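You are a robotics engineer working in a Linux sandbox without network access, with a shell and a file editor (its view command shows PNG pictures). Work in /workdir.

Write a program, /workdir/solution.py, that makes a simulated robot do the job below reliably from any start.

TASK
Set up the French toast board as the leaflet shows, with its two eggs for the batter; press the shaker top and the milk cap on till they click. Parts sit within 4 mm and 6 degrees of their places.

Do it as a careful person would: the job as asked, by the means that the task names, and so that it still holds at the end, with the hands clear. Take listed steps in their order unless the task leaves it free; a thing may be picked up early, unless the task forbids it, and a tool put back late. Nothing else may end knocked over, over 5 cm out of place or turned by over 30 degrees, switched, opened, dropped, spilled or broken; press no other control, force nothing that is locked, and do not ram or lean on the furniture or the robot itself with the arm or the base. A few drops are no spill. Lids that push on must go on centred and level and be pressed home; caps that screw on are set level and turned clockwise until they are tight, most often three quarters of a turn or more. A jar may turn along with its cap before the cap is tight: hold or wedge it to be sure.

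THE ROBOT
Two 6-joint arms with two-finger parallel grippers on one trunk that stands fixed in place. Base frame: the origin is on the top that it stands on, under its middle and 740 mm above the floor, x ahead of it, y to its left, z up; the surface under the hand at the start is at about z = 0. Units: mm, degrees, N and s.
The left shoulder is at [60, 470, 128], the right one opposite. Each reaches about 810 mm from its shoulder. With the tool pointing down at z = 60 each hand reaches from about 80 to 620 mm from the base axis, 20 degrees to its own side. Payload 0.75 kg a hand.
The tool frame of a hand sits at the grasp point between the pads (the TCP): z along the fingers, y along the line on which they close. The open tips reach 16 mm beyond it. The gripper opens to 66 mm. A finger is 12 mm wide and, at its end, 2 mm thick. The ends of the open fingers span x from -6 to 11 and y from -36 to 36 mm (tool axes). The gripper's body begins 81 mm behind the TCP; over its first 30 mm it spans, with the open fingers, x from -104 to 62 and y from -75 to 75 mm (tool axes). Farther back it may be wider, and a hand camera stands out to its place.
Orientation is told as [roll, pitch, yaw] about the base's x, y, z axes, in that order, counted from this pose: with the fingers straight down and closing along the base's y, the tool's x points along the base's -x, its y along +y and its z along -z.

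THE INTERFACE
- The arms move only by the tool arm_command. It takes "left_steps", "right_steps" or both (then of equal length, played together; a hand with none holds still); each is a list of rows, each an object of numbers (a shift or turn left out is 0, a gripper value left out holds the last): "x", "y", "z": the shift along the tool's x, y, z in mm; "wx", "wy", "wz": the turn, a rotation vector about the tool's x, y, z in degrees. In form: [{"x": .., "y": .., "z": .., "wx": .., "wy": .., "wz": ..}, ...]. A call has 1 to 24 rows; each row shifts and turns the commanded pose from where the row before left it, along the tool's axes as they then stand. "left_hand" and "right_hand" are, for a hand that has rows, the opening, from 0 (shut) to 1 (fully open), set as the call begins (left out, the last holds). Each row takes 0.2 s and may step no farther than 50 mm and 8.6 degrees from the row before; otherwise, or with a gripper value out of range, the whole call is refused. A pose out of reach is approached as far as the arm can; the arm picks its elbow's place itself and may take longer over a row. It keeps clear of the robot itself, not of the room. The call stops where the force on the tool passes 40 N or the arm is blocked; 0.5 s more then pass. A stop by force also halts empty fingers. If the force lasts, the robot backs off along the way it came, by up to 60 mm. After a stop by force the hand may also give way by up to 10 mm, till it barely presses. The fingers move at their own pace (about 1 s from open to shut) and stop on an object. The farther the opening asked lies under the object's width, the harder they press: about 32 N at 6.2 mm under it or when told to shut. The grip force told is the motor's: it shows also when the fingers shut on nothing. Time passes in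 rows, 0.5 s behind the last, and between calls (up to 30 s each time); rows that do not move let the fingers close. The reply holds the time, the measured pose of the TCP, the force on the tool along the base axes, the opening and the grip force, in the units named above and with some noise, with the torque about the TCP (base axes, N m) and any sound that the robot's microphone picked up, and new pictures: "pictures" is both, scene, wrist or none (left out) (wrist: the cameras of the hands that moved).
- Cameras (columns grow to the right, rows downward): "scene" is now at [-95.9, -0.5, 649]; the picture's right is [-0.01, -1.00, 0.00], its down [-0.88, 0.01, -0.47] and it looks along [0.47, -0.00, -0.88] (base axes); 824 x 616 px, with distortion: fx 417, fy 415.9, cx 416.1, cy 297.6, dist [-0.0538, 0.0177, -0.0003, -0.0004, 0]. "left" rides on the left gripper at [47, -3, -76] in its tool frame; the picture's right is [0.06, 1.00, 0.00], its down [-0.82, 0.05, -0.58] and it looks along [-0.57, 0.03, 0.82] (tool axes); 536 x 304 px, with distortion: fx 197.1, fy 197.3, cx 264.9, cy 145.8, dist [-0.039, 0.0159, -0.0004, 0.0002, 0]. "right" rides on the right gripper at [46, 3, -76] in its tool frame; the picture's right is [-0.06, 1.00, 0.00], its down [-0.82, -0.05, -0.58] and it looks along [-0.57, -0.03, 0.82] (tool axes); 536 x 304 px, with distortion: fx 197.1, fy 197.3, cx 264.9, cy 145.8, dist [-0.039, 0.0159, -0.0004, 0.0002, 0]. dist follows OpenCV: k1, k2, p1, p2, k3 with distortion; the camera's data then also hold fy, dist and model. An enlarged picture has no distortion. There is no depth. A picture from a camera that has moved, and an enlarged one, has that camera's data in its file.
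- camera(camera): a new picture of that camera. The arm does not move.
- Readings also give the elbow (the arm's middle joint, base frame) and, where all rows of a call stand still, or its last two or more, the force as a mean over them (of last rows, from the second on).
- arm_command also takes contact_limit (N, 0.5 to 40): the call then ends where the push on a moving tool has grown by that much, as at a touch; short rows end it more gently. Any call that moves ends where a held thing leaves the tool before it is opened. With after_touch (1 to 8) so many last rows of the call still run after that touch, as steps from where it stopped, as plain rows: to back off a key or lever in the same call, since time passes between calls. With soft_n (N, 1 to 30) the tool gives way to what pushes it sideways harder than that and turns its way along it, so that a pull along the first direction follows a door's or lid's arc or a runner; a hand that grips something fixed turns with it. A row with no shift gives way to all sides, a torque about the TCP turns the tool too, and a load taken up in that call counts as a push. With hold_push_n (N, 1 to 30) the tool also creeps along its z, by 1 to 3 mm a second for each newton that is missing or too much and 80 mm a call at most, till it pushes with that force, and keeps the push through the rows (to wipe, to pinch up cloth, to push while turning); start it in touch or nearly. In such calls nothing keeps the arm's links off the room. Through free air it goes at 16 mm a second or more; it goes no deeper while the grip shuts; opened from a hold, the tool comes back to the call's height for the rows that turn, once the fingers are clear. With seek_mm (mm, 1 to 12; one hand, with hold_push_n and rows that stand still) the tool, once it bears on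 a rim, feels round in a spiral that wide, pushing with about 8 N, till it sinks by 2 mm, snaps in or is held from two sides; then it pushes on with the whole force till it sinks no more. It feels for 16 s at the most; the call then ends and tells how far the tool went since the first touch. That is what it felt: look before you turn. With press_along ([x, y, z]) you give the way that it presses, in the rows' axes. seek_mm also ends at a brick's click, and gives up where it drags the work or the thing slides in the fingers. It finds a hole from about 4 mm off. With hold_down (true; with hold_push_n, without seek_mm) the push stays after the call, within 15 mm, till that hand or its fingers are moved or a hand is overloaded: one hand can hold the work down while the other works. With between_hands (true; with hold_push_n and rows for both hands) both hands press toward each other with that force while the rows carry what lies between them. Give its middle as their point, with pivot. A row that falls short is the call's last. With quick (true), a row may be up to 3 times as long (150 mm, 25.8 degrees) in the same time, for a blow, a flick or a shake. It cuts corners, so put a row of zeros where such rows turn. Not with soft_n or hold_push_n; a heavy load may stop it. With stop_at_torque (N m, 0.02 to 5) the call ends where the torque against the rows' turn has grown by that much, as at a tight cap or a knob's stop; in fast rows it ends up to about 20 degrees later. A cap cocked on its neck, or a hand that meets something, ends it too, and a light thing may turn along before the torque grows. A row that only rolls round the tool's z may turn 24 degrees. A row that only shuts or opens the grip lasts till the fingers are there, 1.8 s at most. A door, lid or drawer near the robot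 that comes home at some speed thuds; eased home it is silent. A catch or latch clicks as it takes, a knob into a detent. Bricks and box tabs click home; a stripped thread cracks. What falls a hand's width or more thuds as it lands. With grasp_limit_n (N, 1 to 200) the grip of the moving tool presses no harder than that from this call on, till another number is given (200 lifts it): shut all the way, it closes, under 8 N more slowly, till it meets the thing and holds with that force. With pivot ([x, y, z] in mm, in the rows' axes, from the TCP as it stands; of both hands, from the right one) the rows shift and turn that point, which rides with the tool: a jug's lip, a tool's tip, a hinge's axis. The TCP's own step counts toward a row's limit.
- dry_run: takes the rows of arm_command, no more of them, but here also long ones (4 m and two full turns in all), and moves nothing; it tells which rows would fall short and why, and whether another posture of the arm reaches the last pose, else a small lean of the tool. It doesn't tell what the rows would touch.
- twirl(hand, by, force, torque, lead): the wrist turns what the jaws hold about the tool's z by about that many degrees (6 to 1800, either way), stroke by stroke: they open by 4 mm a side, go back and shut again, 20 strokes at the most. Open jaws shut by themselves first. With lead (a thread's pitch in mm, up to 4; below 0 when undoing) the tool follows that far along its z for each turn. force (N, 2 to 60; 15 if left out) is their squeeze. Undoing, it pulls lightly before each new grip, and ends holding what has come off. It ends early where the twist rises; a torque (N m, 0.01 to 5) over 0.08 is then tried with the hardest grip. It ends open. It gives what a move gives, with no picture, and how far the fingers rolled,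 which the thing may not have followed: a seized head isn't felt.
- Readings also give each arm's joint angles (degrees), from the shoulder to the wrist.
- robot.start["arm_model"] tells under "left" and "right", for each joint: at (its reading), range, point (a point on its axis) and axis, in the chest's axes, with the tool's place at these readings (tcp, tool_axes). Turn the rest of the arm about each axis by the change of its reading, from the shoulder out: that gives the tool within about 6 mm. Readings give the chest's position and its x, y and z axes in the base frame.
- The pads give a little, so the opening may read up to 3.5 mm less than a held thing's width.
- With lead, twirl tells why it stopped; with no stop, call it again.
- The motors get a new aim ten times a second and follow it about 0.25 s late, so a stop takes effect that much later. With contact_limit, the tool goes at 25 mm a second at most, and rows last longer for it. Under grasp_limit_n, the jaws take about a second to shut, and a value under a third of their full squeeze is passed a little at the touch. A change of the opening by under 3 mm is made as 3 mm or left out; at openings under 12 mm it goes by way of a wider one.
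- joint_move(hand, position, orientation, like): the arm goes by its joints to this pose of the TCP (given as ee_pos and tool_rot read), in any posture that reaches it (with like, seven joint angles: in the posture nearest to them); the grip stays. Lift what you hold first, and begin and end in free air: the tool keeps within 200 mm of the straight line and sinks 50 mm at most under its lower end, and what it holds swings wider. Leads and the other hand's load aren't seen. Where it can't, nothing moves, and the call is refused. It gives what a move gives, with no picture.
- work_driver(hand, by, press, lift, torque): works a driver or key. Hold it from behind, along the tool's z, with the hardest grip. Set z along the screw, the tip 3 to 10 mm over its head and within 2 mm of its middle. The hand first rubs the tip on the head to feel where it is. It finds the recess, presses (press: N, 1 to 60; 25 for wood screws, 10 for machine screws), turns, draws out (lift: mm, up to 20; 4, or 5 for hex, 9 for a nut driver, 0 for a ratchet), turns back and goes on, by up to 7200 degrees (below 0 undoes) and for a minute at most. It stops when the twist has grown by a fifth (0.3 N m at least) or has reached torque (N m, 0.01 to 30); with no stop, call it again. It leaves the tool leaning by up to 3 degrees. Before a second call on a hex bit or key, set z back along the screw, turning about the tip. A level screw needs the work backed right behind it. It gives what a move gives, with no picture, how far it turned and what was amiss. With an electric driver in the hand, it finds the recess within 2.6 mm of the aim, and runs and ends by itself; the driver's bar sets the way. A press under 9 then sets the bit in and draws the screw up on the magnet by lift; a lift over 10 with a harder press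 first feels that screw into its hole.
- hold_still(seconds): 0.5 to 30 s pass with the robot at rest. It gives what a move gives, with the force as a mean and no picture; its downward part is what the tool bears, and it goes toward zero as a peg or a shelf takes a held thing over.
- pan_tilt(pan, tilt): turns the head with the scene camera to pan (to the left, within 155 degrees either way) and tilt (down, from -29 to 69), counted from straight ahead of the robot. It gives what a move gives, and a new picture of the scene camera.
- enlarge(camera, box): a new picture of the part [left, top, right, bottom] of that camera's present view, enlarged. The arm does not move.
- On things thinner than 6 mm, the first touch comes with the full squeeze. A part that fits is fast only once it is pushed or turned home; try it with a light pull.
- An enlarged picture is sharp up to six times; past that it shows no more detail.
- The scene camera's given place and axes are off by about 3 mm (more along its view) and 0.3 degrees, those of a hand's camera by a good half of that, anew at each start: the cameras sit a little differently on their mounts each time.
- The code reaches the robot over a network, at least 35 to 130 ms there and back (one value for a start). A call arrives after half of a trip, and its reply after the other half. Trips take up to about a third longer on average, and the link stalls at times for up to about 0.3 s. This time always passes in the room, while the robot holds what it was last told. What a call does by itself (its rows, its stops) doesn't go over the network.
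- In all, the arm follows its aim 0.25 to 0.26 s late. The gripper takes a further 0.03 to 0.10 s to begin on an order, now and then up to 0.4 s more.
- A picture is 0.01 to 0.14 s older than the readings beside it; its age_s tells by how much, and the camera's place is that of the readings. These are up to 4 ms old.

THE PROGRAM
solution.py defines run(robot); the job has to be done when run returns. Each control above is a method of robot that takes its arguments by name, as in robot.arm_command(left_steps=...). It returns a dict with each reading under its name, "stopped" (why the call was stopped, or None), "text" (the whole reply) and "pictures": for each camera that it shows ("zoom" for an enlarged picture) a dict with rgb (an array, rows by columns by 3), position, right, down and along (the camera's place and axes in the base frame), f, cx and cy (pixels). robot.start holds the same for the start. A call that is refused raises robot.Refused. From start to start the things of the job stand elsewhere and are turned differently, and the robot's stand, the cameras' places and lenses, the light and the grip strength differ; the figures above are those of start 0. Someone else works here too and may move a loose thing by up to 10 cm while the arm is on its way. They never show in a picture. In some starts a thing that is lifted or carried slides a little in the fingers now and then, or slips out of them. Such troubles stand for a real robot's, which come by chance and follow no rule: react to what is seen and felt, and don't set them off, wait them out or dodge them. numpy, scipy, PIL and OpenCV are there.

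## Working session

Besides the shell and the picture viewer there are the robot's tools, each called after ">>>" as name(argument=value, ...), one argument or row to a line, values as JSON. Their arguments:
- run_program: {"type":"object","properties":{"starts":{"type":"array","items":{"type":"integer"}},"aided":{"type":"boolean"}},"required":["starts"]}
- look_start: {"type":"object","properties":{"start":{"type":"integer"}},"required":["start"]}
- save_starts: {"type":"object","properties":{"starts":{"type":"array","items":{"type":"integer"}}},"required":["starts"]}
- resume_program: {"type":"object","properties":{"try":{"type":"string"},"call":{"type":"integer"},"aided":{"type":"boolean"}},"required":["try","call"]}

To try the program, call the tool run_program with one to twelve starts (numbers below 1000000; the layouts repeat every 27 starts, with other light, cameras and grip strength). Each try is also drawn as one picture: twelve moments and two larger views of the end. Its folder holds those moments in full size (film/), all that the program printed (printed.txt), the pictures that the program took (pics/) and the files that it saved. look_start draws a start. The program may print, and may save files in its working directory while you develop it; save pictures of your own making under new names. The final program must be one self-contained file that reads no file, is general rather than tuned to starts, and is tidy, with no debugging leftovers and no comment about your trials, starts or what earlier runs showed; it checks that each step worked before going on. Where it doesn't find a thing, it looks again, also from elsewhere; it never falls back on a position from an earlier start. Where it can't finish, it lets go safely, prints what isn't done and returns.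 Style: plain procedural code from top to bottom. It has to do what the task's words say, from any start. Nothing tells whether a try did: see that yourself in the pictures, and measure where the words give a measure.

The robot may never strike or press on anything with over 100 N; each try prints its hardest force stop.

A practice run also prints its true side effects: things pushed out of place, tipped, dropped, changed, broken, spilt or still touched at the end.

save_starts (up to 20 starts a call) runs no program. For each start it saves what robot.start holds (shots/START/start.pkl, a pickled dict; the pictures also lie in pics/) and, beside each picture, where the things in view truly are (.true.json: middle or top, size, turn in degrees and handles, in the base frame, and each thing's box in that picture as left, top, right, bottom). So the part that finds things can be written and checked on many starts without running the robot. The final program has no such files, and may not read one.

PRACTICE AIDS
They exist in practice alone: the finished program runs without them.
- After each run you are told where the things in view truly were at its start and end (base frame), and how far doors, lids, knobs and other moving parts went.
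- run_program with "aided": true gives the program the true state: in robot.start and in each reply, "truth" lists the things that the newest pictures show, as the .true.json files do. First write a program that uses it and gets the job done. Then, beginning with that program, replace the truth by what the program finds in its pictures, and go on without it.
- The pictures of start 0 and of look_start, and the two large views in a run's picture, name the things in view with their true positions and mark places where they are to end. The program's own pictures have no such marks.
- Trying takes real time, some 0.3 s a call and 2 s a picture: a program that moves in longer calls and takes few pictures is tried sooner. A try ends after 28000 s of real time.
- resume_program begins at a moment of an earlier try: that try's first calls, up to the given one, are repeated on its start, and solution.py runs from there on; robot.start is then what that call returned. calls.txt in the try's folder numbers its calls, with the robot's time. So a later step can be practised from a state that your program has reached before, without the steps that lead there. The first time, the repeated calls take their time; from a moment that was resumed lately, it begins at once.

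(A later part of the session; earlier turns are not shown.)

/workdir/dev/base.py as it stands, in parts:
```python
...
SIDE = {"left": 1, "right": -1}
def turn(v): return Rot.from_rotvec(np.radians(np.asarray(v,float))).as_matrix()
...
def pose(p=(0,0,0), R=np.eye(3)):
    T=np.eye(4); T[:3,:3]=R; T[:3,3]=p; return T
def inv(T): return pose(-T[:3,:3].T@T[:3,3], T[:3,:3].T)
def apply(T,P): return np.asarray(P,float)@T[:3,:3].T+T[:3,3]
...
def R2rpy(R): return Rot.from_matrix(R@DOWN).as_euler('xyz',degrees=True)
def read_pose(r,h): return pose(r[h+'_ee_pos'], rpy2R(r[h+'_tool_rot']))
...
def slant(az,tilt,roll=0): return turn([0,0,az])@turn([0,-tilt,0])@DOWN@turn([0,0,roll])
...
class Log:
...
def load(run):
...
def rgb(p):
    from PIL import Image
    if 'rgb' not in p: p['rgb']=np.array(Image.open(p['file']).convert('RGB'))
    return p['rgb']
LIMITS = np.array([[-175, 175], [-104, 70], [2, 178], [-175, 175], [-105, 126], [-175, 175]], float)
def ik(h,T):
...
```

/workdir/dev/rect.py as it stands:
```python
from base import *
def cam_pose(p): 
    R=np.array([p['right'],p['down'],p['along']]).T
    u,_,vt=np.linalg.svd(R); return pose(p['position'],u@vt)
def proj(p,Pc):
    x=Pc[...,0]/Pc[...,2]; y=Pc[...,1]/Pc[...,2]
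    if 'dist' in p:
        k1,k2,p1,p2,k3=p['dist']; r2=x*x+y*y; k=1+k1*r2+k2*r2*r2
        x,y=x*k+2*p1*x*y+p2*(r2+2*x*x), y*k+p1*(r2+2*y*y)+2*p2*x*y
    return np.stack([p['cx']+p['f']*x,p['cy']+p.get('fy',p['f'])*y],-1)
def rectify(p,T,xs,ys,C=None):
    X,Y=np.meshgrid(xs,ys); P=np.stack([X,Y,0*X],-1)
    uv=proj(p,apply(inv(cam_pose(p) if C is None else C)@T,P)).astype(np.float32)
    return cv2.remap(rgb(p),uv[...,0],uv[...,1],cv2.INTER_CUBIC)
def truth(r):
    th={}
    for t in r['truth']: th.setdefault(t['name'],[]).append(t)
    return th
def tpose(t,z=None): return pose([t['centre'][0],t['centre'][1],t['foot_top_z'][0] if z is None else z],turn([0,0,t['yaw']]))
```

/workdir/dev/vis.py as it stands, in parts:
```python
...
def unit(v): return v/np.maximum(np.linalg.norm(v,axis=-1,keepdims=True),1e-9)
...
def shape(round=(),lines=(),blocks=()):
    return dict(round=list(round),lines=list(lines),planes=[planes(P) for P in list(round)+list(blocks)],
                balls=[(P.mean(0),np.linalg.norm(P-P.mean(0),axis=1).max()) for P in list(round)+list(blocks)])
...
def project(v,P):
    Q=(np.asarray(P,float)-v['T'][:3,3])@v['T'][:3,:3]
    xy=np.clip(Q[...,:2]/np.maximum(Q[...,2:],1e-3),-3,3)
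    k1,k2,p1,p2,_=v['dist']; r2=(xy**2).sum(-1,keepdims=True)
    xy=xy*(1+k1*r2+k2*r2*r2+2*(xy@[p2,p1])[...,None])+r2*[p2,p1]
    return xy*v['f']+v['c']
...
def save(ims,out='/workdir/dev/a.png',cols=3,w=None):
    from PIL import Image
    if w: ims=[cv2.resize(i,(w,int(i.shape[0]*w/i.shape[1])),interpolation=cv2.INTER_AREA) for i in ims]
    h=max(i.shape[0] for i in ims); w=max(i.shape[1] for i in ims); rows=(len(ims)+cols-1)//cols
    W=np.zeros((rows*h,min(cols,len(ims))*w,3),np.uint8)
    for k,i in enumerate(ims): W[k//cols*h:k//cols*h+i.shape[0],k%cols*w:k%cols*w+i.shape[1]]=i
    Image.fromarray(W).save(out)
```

View /workdir/dev/a.png

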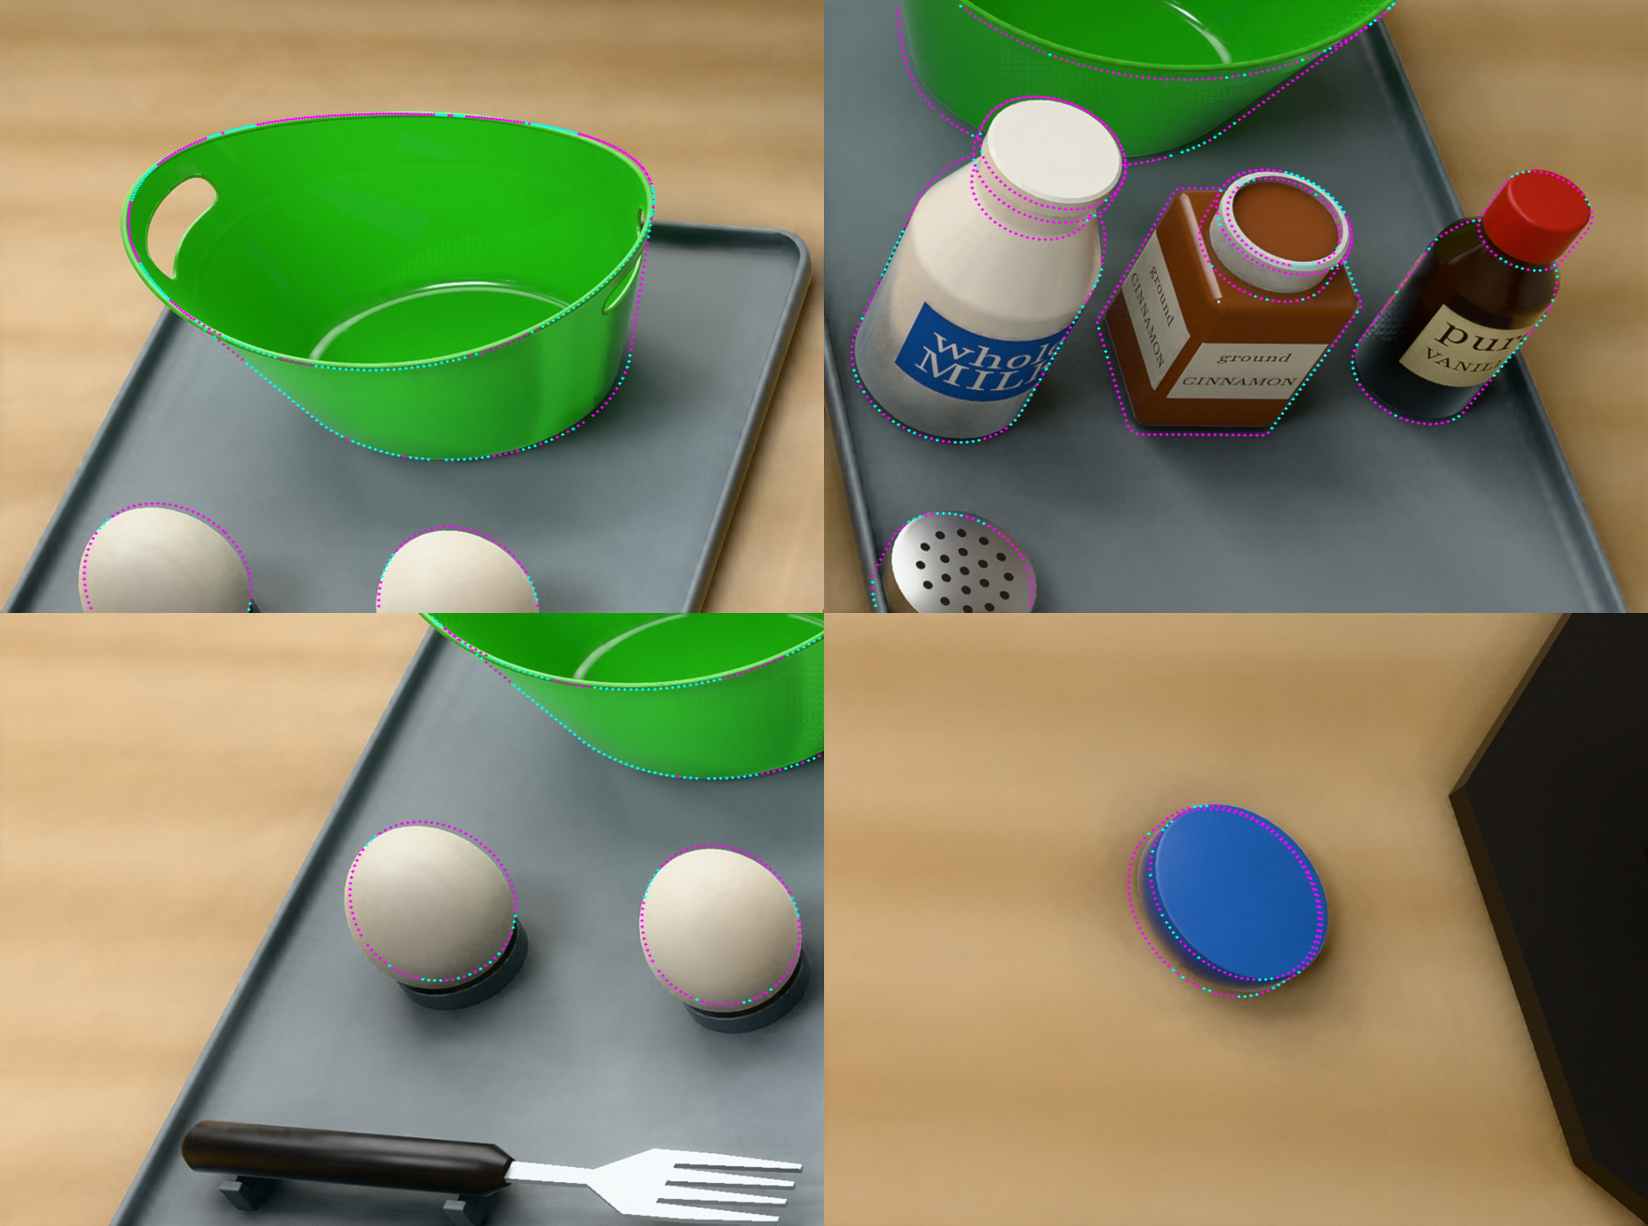

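```bash
cd /workdir; cat > solution.py <<'EOF'
import sys; sys.path.insert(0,'/workdir/dev')
from vis import *
PARK={'left':[200,560,260],'right':[250,-480,300]}
def box(p,P,m=8):
    R=np.array([p['right'],p['down'],p['along']]).T
    v=dict(T=pose(p['position'],R),f=np.array([p['f'],p.get('fy',p['f'])]),c=np.array([p['cx'],p['cy']]),dist=np.array(p['dist']))
    uv=project(v,P); H,W=p['rgb'].shape[:2]; lo,hi=uv.min(0)-m,uv.max(0)+m
    s=min(1,max(((hi-lo)/[W,H]).max(),1/6)); half=np.array([W,H])*s/2
    c=np.clip((lo+hi)/2,half,[W,H]-half)
    return [int(x) for x in np.r_[c-half,c+half]]
def run(robot):
    robot=Log(robot); rng=np.random.default_rng(1)
    for h in SIDE: robot.joint_move(hand=h,position=PARK[h],orientation=[0,0,0])
    r=robot.pan_tilt(pan=0,tilt=54); sc=r['pictures']['scene']
    things=[t for t in r['truth'] if not any(w in t['name'] for w in ('tray','leaflet'))]
    def pts(t):
        s=np.array(t['size'])/2
        if 'fork' in t['name']: s=np.array([12,88,10])
        return t['centre']+(np.array([[a,b,c] for a in(-1,1) for b in(-1,1) for c in(-1,1)])*s)@turn([0,0,t['yaw']]).T
    for t in things: robot.enlarge(camera='scene',box=box(sc,pts(t)))
    for h in SIDE:
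        cam=inv(read_pose(robot.start,h))@pose(robot.start['pictures'][h]['position'],np.array([robot.start['pictures'][h][k] for k in('right','down','along')]).T)
        for t in things:
            if 'board' in t['name']:
                c=apply(tpose(t),[172,-68,50]); t=dict(t,centre=c,size=[70,70,70])
            elif t['centre'][1]*SIDE[h]<0: continue
            got=0
            for k in range(4000):
                az=rng.uniform(-180,180); tilt=rng.uniform(0,45); roll=rng.choice([0,180])+rng.uniform(-30,30)
                R=slant(az,tilt,roll); d=R@cam[:3,:3]@unit(np.array([0,-0.33,1])); dist=rng.uniform(150,260)+('tub' in t['name'] or 'fork' in t['name'])*50
                P=t['centre']-d*dist-R@cam[:3,3]; T=pose(P,R); q=ik(h,T)
                el=np.degrees(np.arcsin(-d[2])); want=[35,50,80,42][got]
                if q is None or abs(el-want)>6+k/200 or (q<LIMITS[:,0]+10).any() or (q>LIMITS[:,1]-10).any() or q[1]<-35: continue
                if P[2]<(165 if h=='right' else 130) or (T@cam)[2,3]<190 or not 140<P[0]<450 or abs(P[1])>480 or q[0]<-5: continue
                w=P-200*R[:,2]
                if w[0]<130 or w[0]>480 or w[1]<-500: continue
                try: r=robot.joint_move(hand=h,position=list(P),orientation=list(R2rpy(R)),like=list(np.insert(q,2,0)))
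                except robot.Refused as e: continue
                if r['stopped']: print(r['stopped'])
                p=robot.camera(camera=h)['pictures'][h]
                robot.enlarge(camera=h,box=box(p,pts(t),14)); got+=1
                if got==4: break
        robot.joint_move(hand=h,position=PARK[h],orientation=[0,0,0])
EOF
```

```text
(no output)
```

>>> run_program(
  starts=[9,3],
  aided=true,
)

```text
start 9: the program crashed; ended at 6 s after 14 calls; force stops 0; side effects: none; picture: runs/010_start9/film.png
truly, at the start (base frame, mm): station board middle [342.0, -10.0, 36.0], turned -94.0 degrees; dipping tub middle [466.0, 332.0, 42.0], turned -95.0 degrees; dipping tub middle [447.0, -345.0, 42.0], turned -90.0 degrees; white egg middle [358.0, 387.0, 32.0], turned -95.0 degrees; white egg middle [350.0, 298.0, 32.0], turned -95.0 degrees; small milk bottle middle [329.0, -276.0, 59.0], turned -90.0 degrees; square cinnamon shaker middle [329.0, -350.0, 44.0], turned -90.0 degrees; vanilla bottle middle [328.0, -418.0, 49.0], turned -90.0 degrees; beating fork middle [275.0, 349.0, 18.0], turned 175.0 degrees; milk bottle cap middle [76.0, -302.0, 6.0], turned 109.0 degrees; shaker top middle [253.0, -262.0, 12.0], turned -129.0 degrees; french toast board leaflet middle [637.0, -6.0, 133.0], turned -89.0 degrees; milk and spice tray middle [359.0, -345.0, 6.0], turned -90.0 degrees; egg tray middle [379.0, 340.0, 8.0], turned -95.0 degrees
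truly, at the end (base frame, mm): station board middle [342.0, -10.0, 36.0], turned -94.0 degrees; dipping tub middle [466.0, 332.0, 42.0], turned -95.0 degrees; dipping tub middle [447.0, -345.0, 42.0], turned -90.0 degrees; white egg middle [358.0, 387.0, 32.0], turned -95.0 degrees; white egg middle [350.0, 298.0, 32.0], turned -95.0 degrees; small milk bottle middle [329.0, -276.0, 59.0], turned -90.0 degrees; square cinnamon shaker middle [329.0, -350.0, 44.0], turned -90.0 degrees; vanilla bottle middle [328.0, -418.0, 49.0], turned -90.0 degrees; beating fork middle [275.0, 349.0, 18.0], turned 175.0 degrees; milk bottle cap middle [76.0, -302.0, 6.0], turned 109.0 degrees; shaker top middle [253.0, -262.0, 12.0], turned -129.0 degrees; yellow napkin middle [136.0, 749.0, 24.0], its own corners [[103.0, 779.0, 1.0], [124.0, 631.0, 5.0], [165.0, 775.0, 59.0], [144.0, 873.0, -11.0]], 22% lying open; milk and spice tray middle [359.0, -345.0, 6.0], turned -90.0 degrees; egg tray middle [379.0, 340.0, 8.0], turned -95.0 degrees
Traceback (most recent call last):
  File "solution.py", line 20, in run
    for t in things: robot.enlarge(camera='scene',box=box(sc,pts(t)))
                                                             ~~~^^^
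  File "solution.py", line 17, in pts
    s=np.array(t['size'])/2
               ~^^^^^^^^
KeyError: 'size'

start 3: the program crashed; ended at 6 s after 14 calls; force stops 0; side effects: none; picture: runs/010_start3/film.png
truly, at the start (base frame, mm): station board middle [321.0, -10.0, 36.0], turned -91.0 degrees; dipping tub middle [474.0, 370.0, 42.0], turned -90.0 degrees; dipping tub middle [515.0, -424.0, 42.0], turned -111.0 degrees; white egg middle [361.0, 415.0, 32.0], turned -90.0 degrees; white egg middle [361.0, 325.0, 32.0], turned -90.0 degrees; small milk bottle middle [429.0, -319.0, 59.0], turned -111.0 degrees; square cinnamon shaker middle [403.0, -388.0, 44.0], turned -111.0 degrees; vanilla bottle middle [379.0, -452.0, 49.0], turned -111.0 degrees; beating fork middle [282.0, 370.0, 18.0], turned 180.0 degrees; milk bottle cap middle [173.0, -302.0, 6.0], turned 72.0 degrees; shaker top middle [90.0, -289.0, 8.0], turned 42.0 degrees; french toast board leaflet middle [630.0, 5.0, 133.0], turned -92.0 degrees; milk and spice tray middle [433.0, -393.0, 6.0], turned -111.0 degrees; egg tray middle [386.0, 370.0, 8.0], turned -90.0 degrees
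truly, at the end (base frame, mm): station board middle [321.0, -10.0, 36.0], turned -91.0 degrees; dipping tub middle [474.0, 370.0, 42.0], turned -90.0 degrees; dipping tub middle [515.0, -424.0, 42.0], turned -111.0 degrees; white egg middle [361.0, 415.0, 32.0], turned -90.0 degrees; white egg middle [361.0, 325.0, 32.0], turned -90.0 degrees; small milk bottle middle [429.0, -319.0, 59.0], turned -111.0 degrees; square cinnamon shaker middle [403.0, -388.0, 44.0], turned -111.0 degrees; vanilla bottle middle [379.0, -452.0, 49.0], turned -111.0 degrees; beating fork middle [282.0, 370.0, 18.0], turned 180.0 degrees; milk bottle cap middle [173.0, -302.0, 6.0], turned 72.0 degrees; shaker top middle [90.0, -289.0, 8.0], turned 42.0 degrees; yellow napkin middle [136.0, 749.0, 24.0], its own corners [[103.0, 779.0, 1.0], [124.0, 631.0, 5.0], [165.0, 775.0, 59.0], [144.0, 873.0, -11.0]], 22% lying open; milk and spice tray middle [433.0, -393.0, 6.0], turned -111.0 degrees; egg tray middle [386.0, 370.0, 8.0], turned -90.0 degrees
Traceback (most recent call last):
  File "solution.py", line 20, in run
    for t in things: robot.enlarge(camera='scene',box=box(sc,pts(t)))
                                                             ~~~^^^
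  File "solution.py", line 17, in pts
    s=np.array(t['size'])/2
               ~^^^^^^^^
KeyError: 'size'
```

```bash
cd /workdir; sed -i "s/('tray','leaflet')/('tray','leaflet','napkin')/" solution.py
```

```text
(no output)
```

>>> run_program(
  starts=[9,3],
  aided=true,
)

```text
start 9: the program ran to its end; ended at 112 s after 148 calls; force stops 0; side effects: none; picture: runs/011_start9/film.png
truly, at the start (base frame, mm): station board middle [342.0, -10.0, 36.0], turned -94.0 degrees; dipping tub middle [466.0, 332.0, 42.0], turned -95.0 degrees; dipping tub middle [447.0, -345.0, 42.0], turned -90.0 degrees; white egg middle [358.0, 387.0, 32.0], turned -95.0 degrees; white egg middle [350.0, 298.0, 32.0], turned -95.0 degrees; small milk bottle middle [329.0, -276.0, 59.0], turned -90.0 degrees; square cinnamon shaker middle [329.0, -350.0, 44.0], turned -90.0 degrees; vanilla bottle middle [328.0, -418.0, 49.0], turned -90.0 degrees; beating fork middle [275.0, 349.0, 18.0], turned 175.0 degrees; milk bottle cap middle [76.0, -302.0, 6.0], turned 109.0 degrees; shaker top middle [253.0, -262.0, 12.0], turned -129.0 degrees; french toast board leaflet middle [637.0, -6.0, 133.0], turned -89.0 degrees; milk and spice tray middle [359.0, -345.0, 6.0], turned -90.0 degrees; egg tray middle [379.0, 340.0, 8.0], turned -95.0 degrees
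truly, at the end (base frame, mm): station board middle [342.0, -10.0, 36.0], turned -94.0 degrees; dipping tub middle [466.0, 332.0, 42.0], turned -95.0 degrees; dipping tub middle [447.0, -345.0, 42.0], turned -90.0 degrees; white egg middle [358.0, 387.0, 32.0], turned -95.0 degrees; white egg middle [350.0, 298.0, 32.0], turned -95.0 degrees; small milk bottle middle [329.0, -276.0, 59.0], turned -90.0 degrees; square cinnamon shaker middle [329.0, -350.0, 44.0], turned -90.0 degrees; vanilla bottle middle [328.0, -418.0, 49.0], turned -90.0 degrees; beating fork middle [275.0, 349.0, 18.0], turned 175.0 degrees; milk bottle cap middle [76.0, -302.0, 6.0], turned 109.0 degrees; shaker top middle [253.0, -262.0, 12.0], turned -129.0 degrees; yellow napkin middle [136.0, 749.0, 24.0], its own corners [[103.0, 779.0, 1.0], [124.0, 631.0, 5.0], [165.0, 775.0, 59.0], [144.0, 873.0, -11.0]], 22% lying open; milk and spice tray middle [359.0, -345.0, 6.0], turned -90.0 degrees; egg tray middle [379.0, 340.0, 8.0], turned -95.0 degrees

start 3: the program ran to its end; ended at 118 s after 151 calls; force stops 0; side effects: none; picture: runs/011_start3/film.png
truly, at the start (base frame, mm): station board middle [321.0, -10.0, 36.0], turned -91.0 degrees; dipping tub middle [474.0, 370.0, 42.0], turned -90.0 degrees; dipping tub middle [515.0, -424.0, 42.0], turned -111.0 degrees; white egg middle [361.0, 415.0, 32.0], turned -90.0 degrees; white egg middle [361.0, 325.0, 32.0], turned -90.0 degrees; small milk bottle middle [429.0, -319.0, 59.0], turned -111.0 degrees; square cinnamon shaker middle [403.0, -388.0, 44.0], turned -111.0 degrees; vanilla bottle middle [379.0, -452.0, 49.0], turned -111.0 degrees; beating fork middle [282.0, 370.0, 18.0], turned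 180.0 degrees; milk bottle cap middle [173.0, -302.0, 6.0], turned 72.0 degrees; shaker top middle [90.0, -289.0, 8.0], turned 42.0 degrees; french toast board leaflet middle [630.0, 5.0, 133.0], turned -92.0 degrees; milk and spice tray middle [433.0, -393.0, 6.0], turned -111.0 degrees; egg tray middle [386.0, 370.0, 8.0], turned -90.0 degrees
truly, at the end (base frame, mm): station board middle [321.0, -10.0, 36.0], turned -91.0 degrees; dipping tub middle [474.0, 370.0, 42.0], turned -90.0 degrees; dipping tub middle [515.0, -424.0, 42.0], turned -111.0 degrees; white egg middle [361.0, 415.0, 32.0], turned -90.0 degrees; white egg middle [361.0, 325.0, 32.0], turned -90.0 degrees; small milk bottle middle [429.0, -319.0, 59.0], turned -111.0 degrees; square cinnamon shaker middle [403.0, -388.0, 44.0], turned -111.0 degrees; vanilla bottle middle [379.0, -452.0, 49.0], turned -111.0 degrees; beating fork middle [282.0, 370.0, 18.0], turned 180.0 degrees; milk bottle cap middle [173.0, -302.0, 6.0], turned 72.0 degrees; shaker top middle [90.0, -289.0, 8.0], turned 42.0 degrees; yellow napkin middle [136.0, 749.0, 24.0], its own corners [[103.0, 779.0, 1.0], [124.0, 631.0, 5.0], [165.0, 775.0, 59.0], [144.0, 873.0, -11.0]], 22% lying open; milk and spice tray middle [433.0, -393.0, 6.0], turned -111.0 degrees; egg tray middle [386.0, 370.0, 8.0], turned -90.0 degrees
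solution.py:32: RuntimeWarning: invalid value encountered in arcsin
  el=np.degrees(np.arcsin(-d[2])); want=[35,50,80,42][got]
```

```bash
cd /workdir/dev; rm -f a.png; python -c "
from vis import *
L=load('../runs/011_start9')
ims=[]
for n,name,kw,r in L:
    if name=='enlarge' and kw['camera']!='scene':
        im=rgb(r['pictures']['zoom']).copy(); cv2.putText(im,str(n),(5,25),0,0.9,(255,0,255),2); ims.append(im)
print(len(ims))
save(ims,cols=8,w=245)
"
```

```text
44
```

View /workdir/dev/a.png

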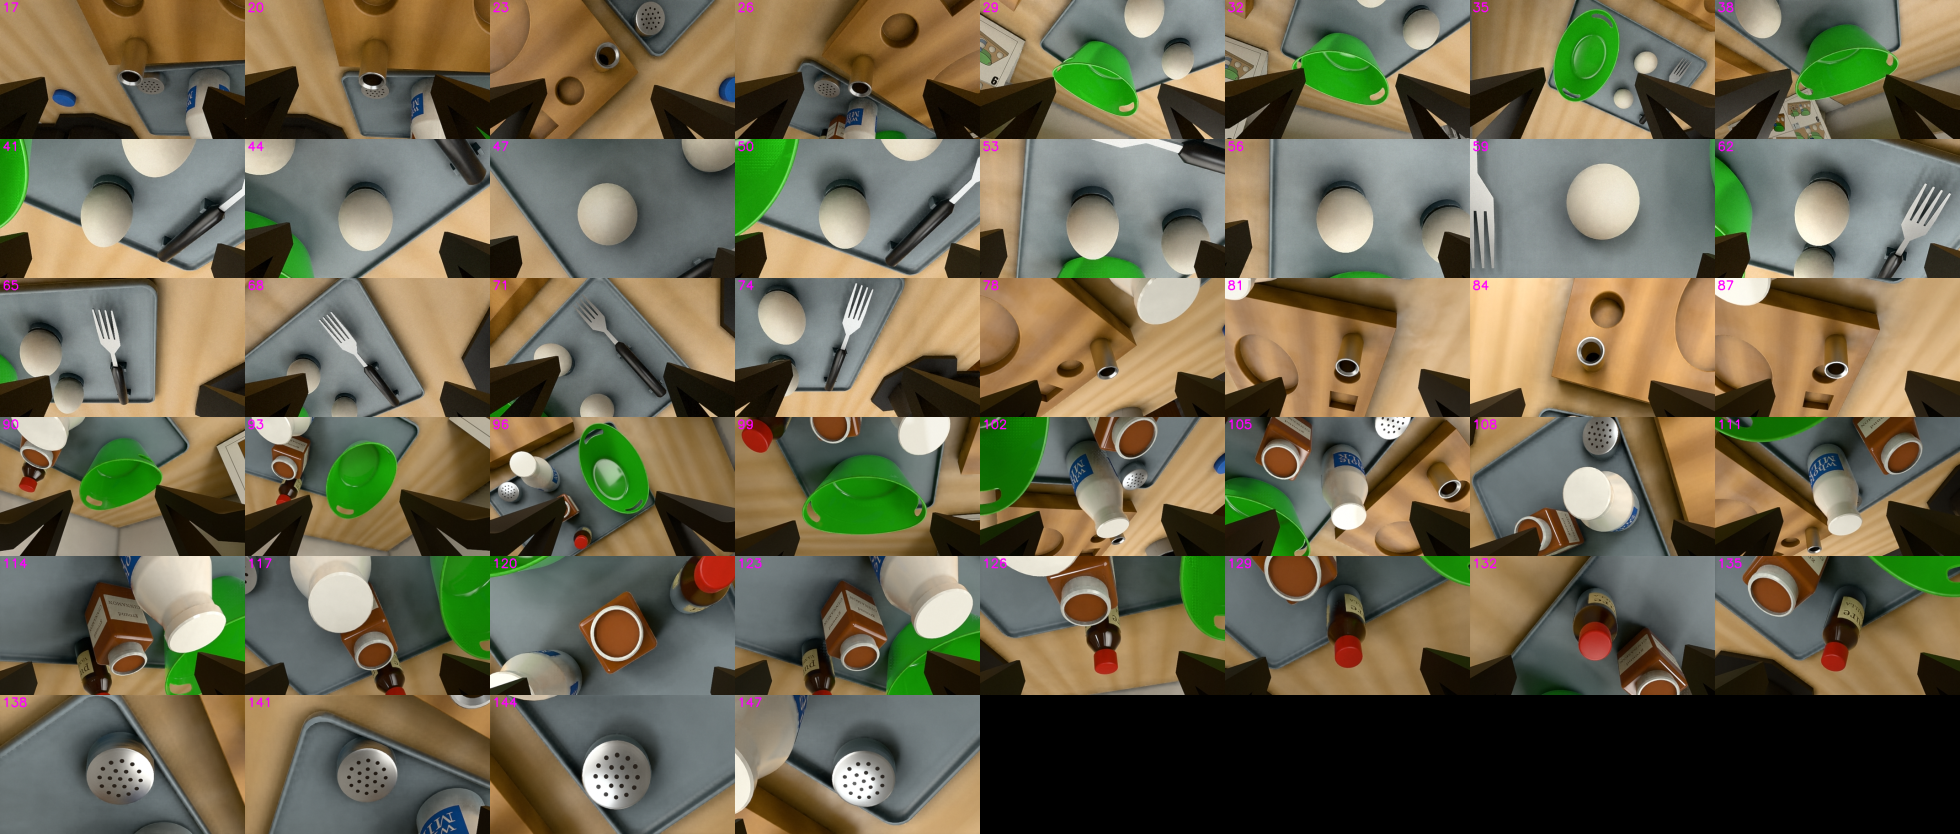

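```bash
cd /workdir/dev; rm -f a.png; python -c "
from vis import *
L=load('../runs/011_start9')
ims=[]
for n in (102,114,123,126,135,138,65,99,56):
    im=rgb(L[n][3]['pictures']['zoom']).copy(); ims.append(cv2.resize(im,None,fx=1.2,fy=1.2,interpolation=cv2.INTER_CUBIC)[::-1,::-1])
save(ims,cols=3)
"
```

```text
(no output)
```

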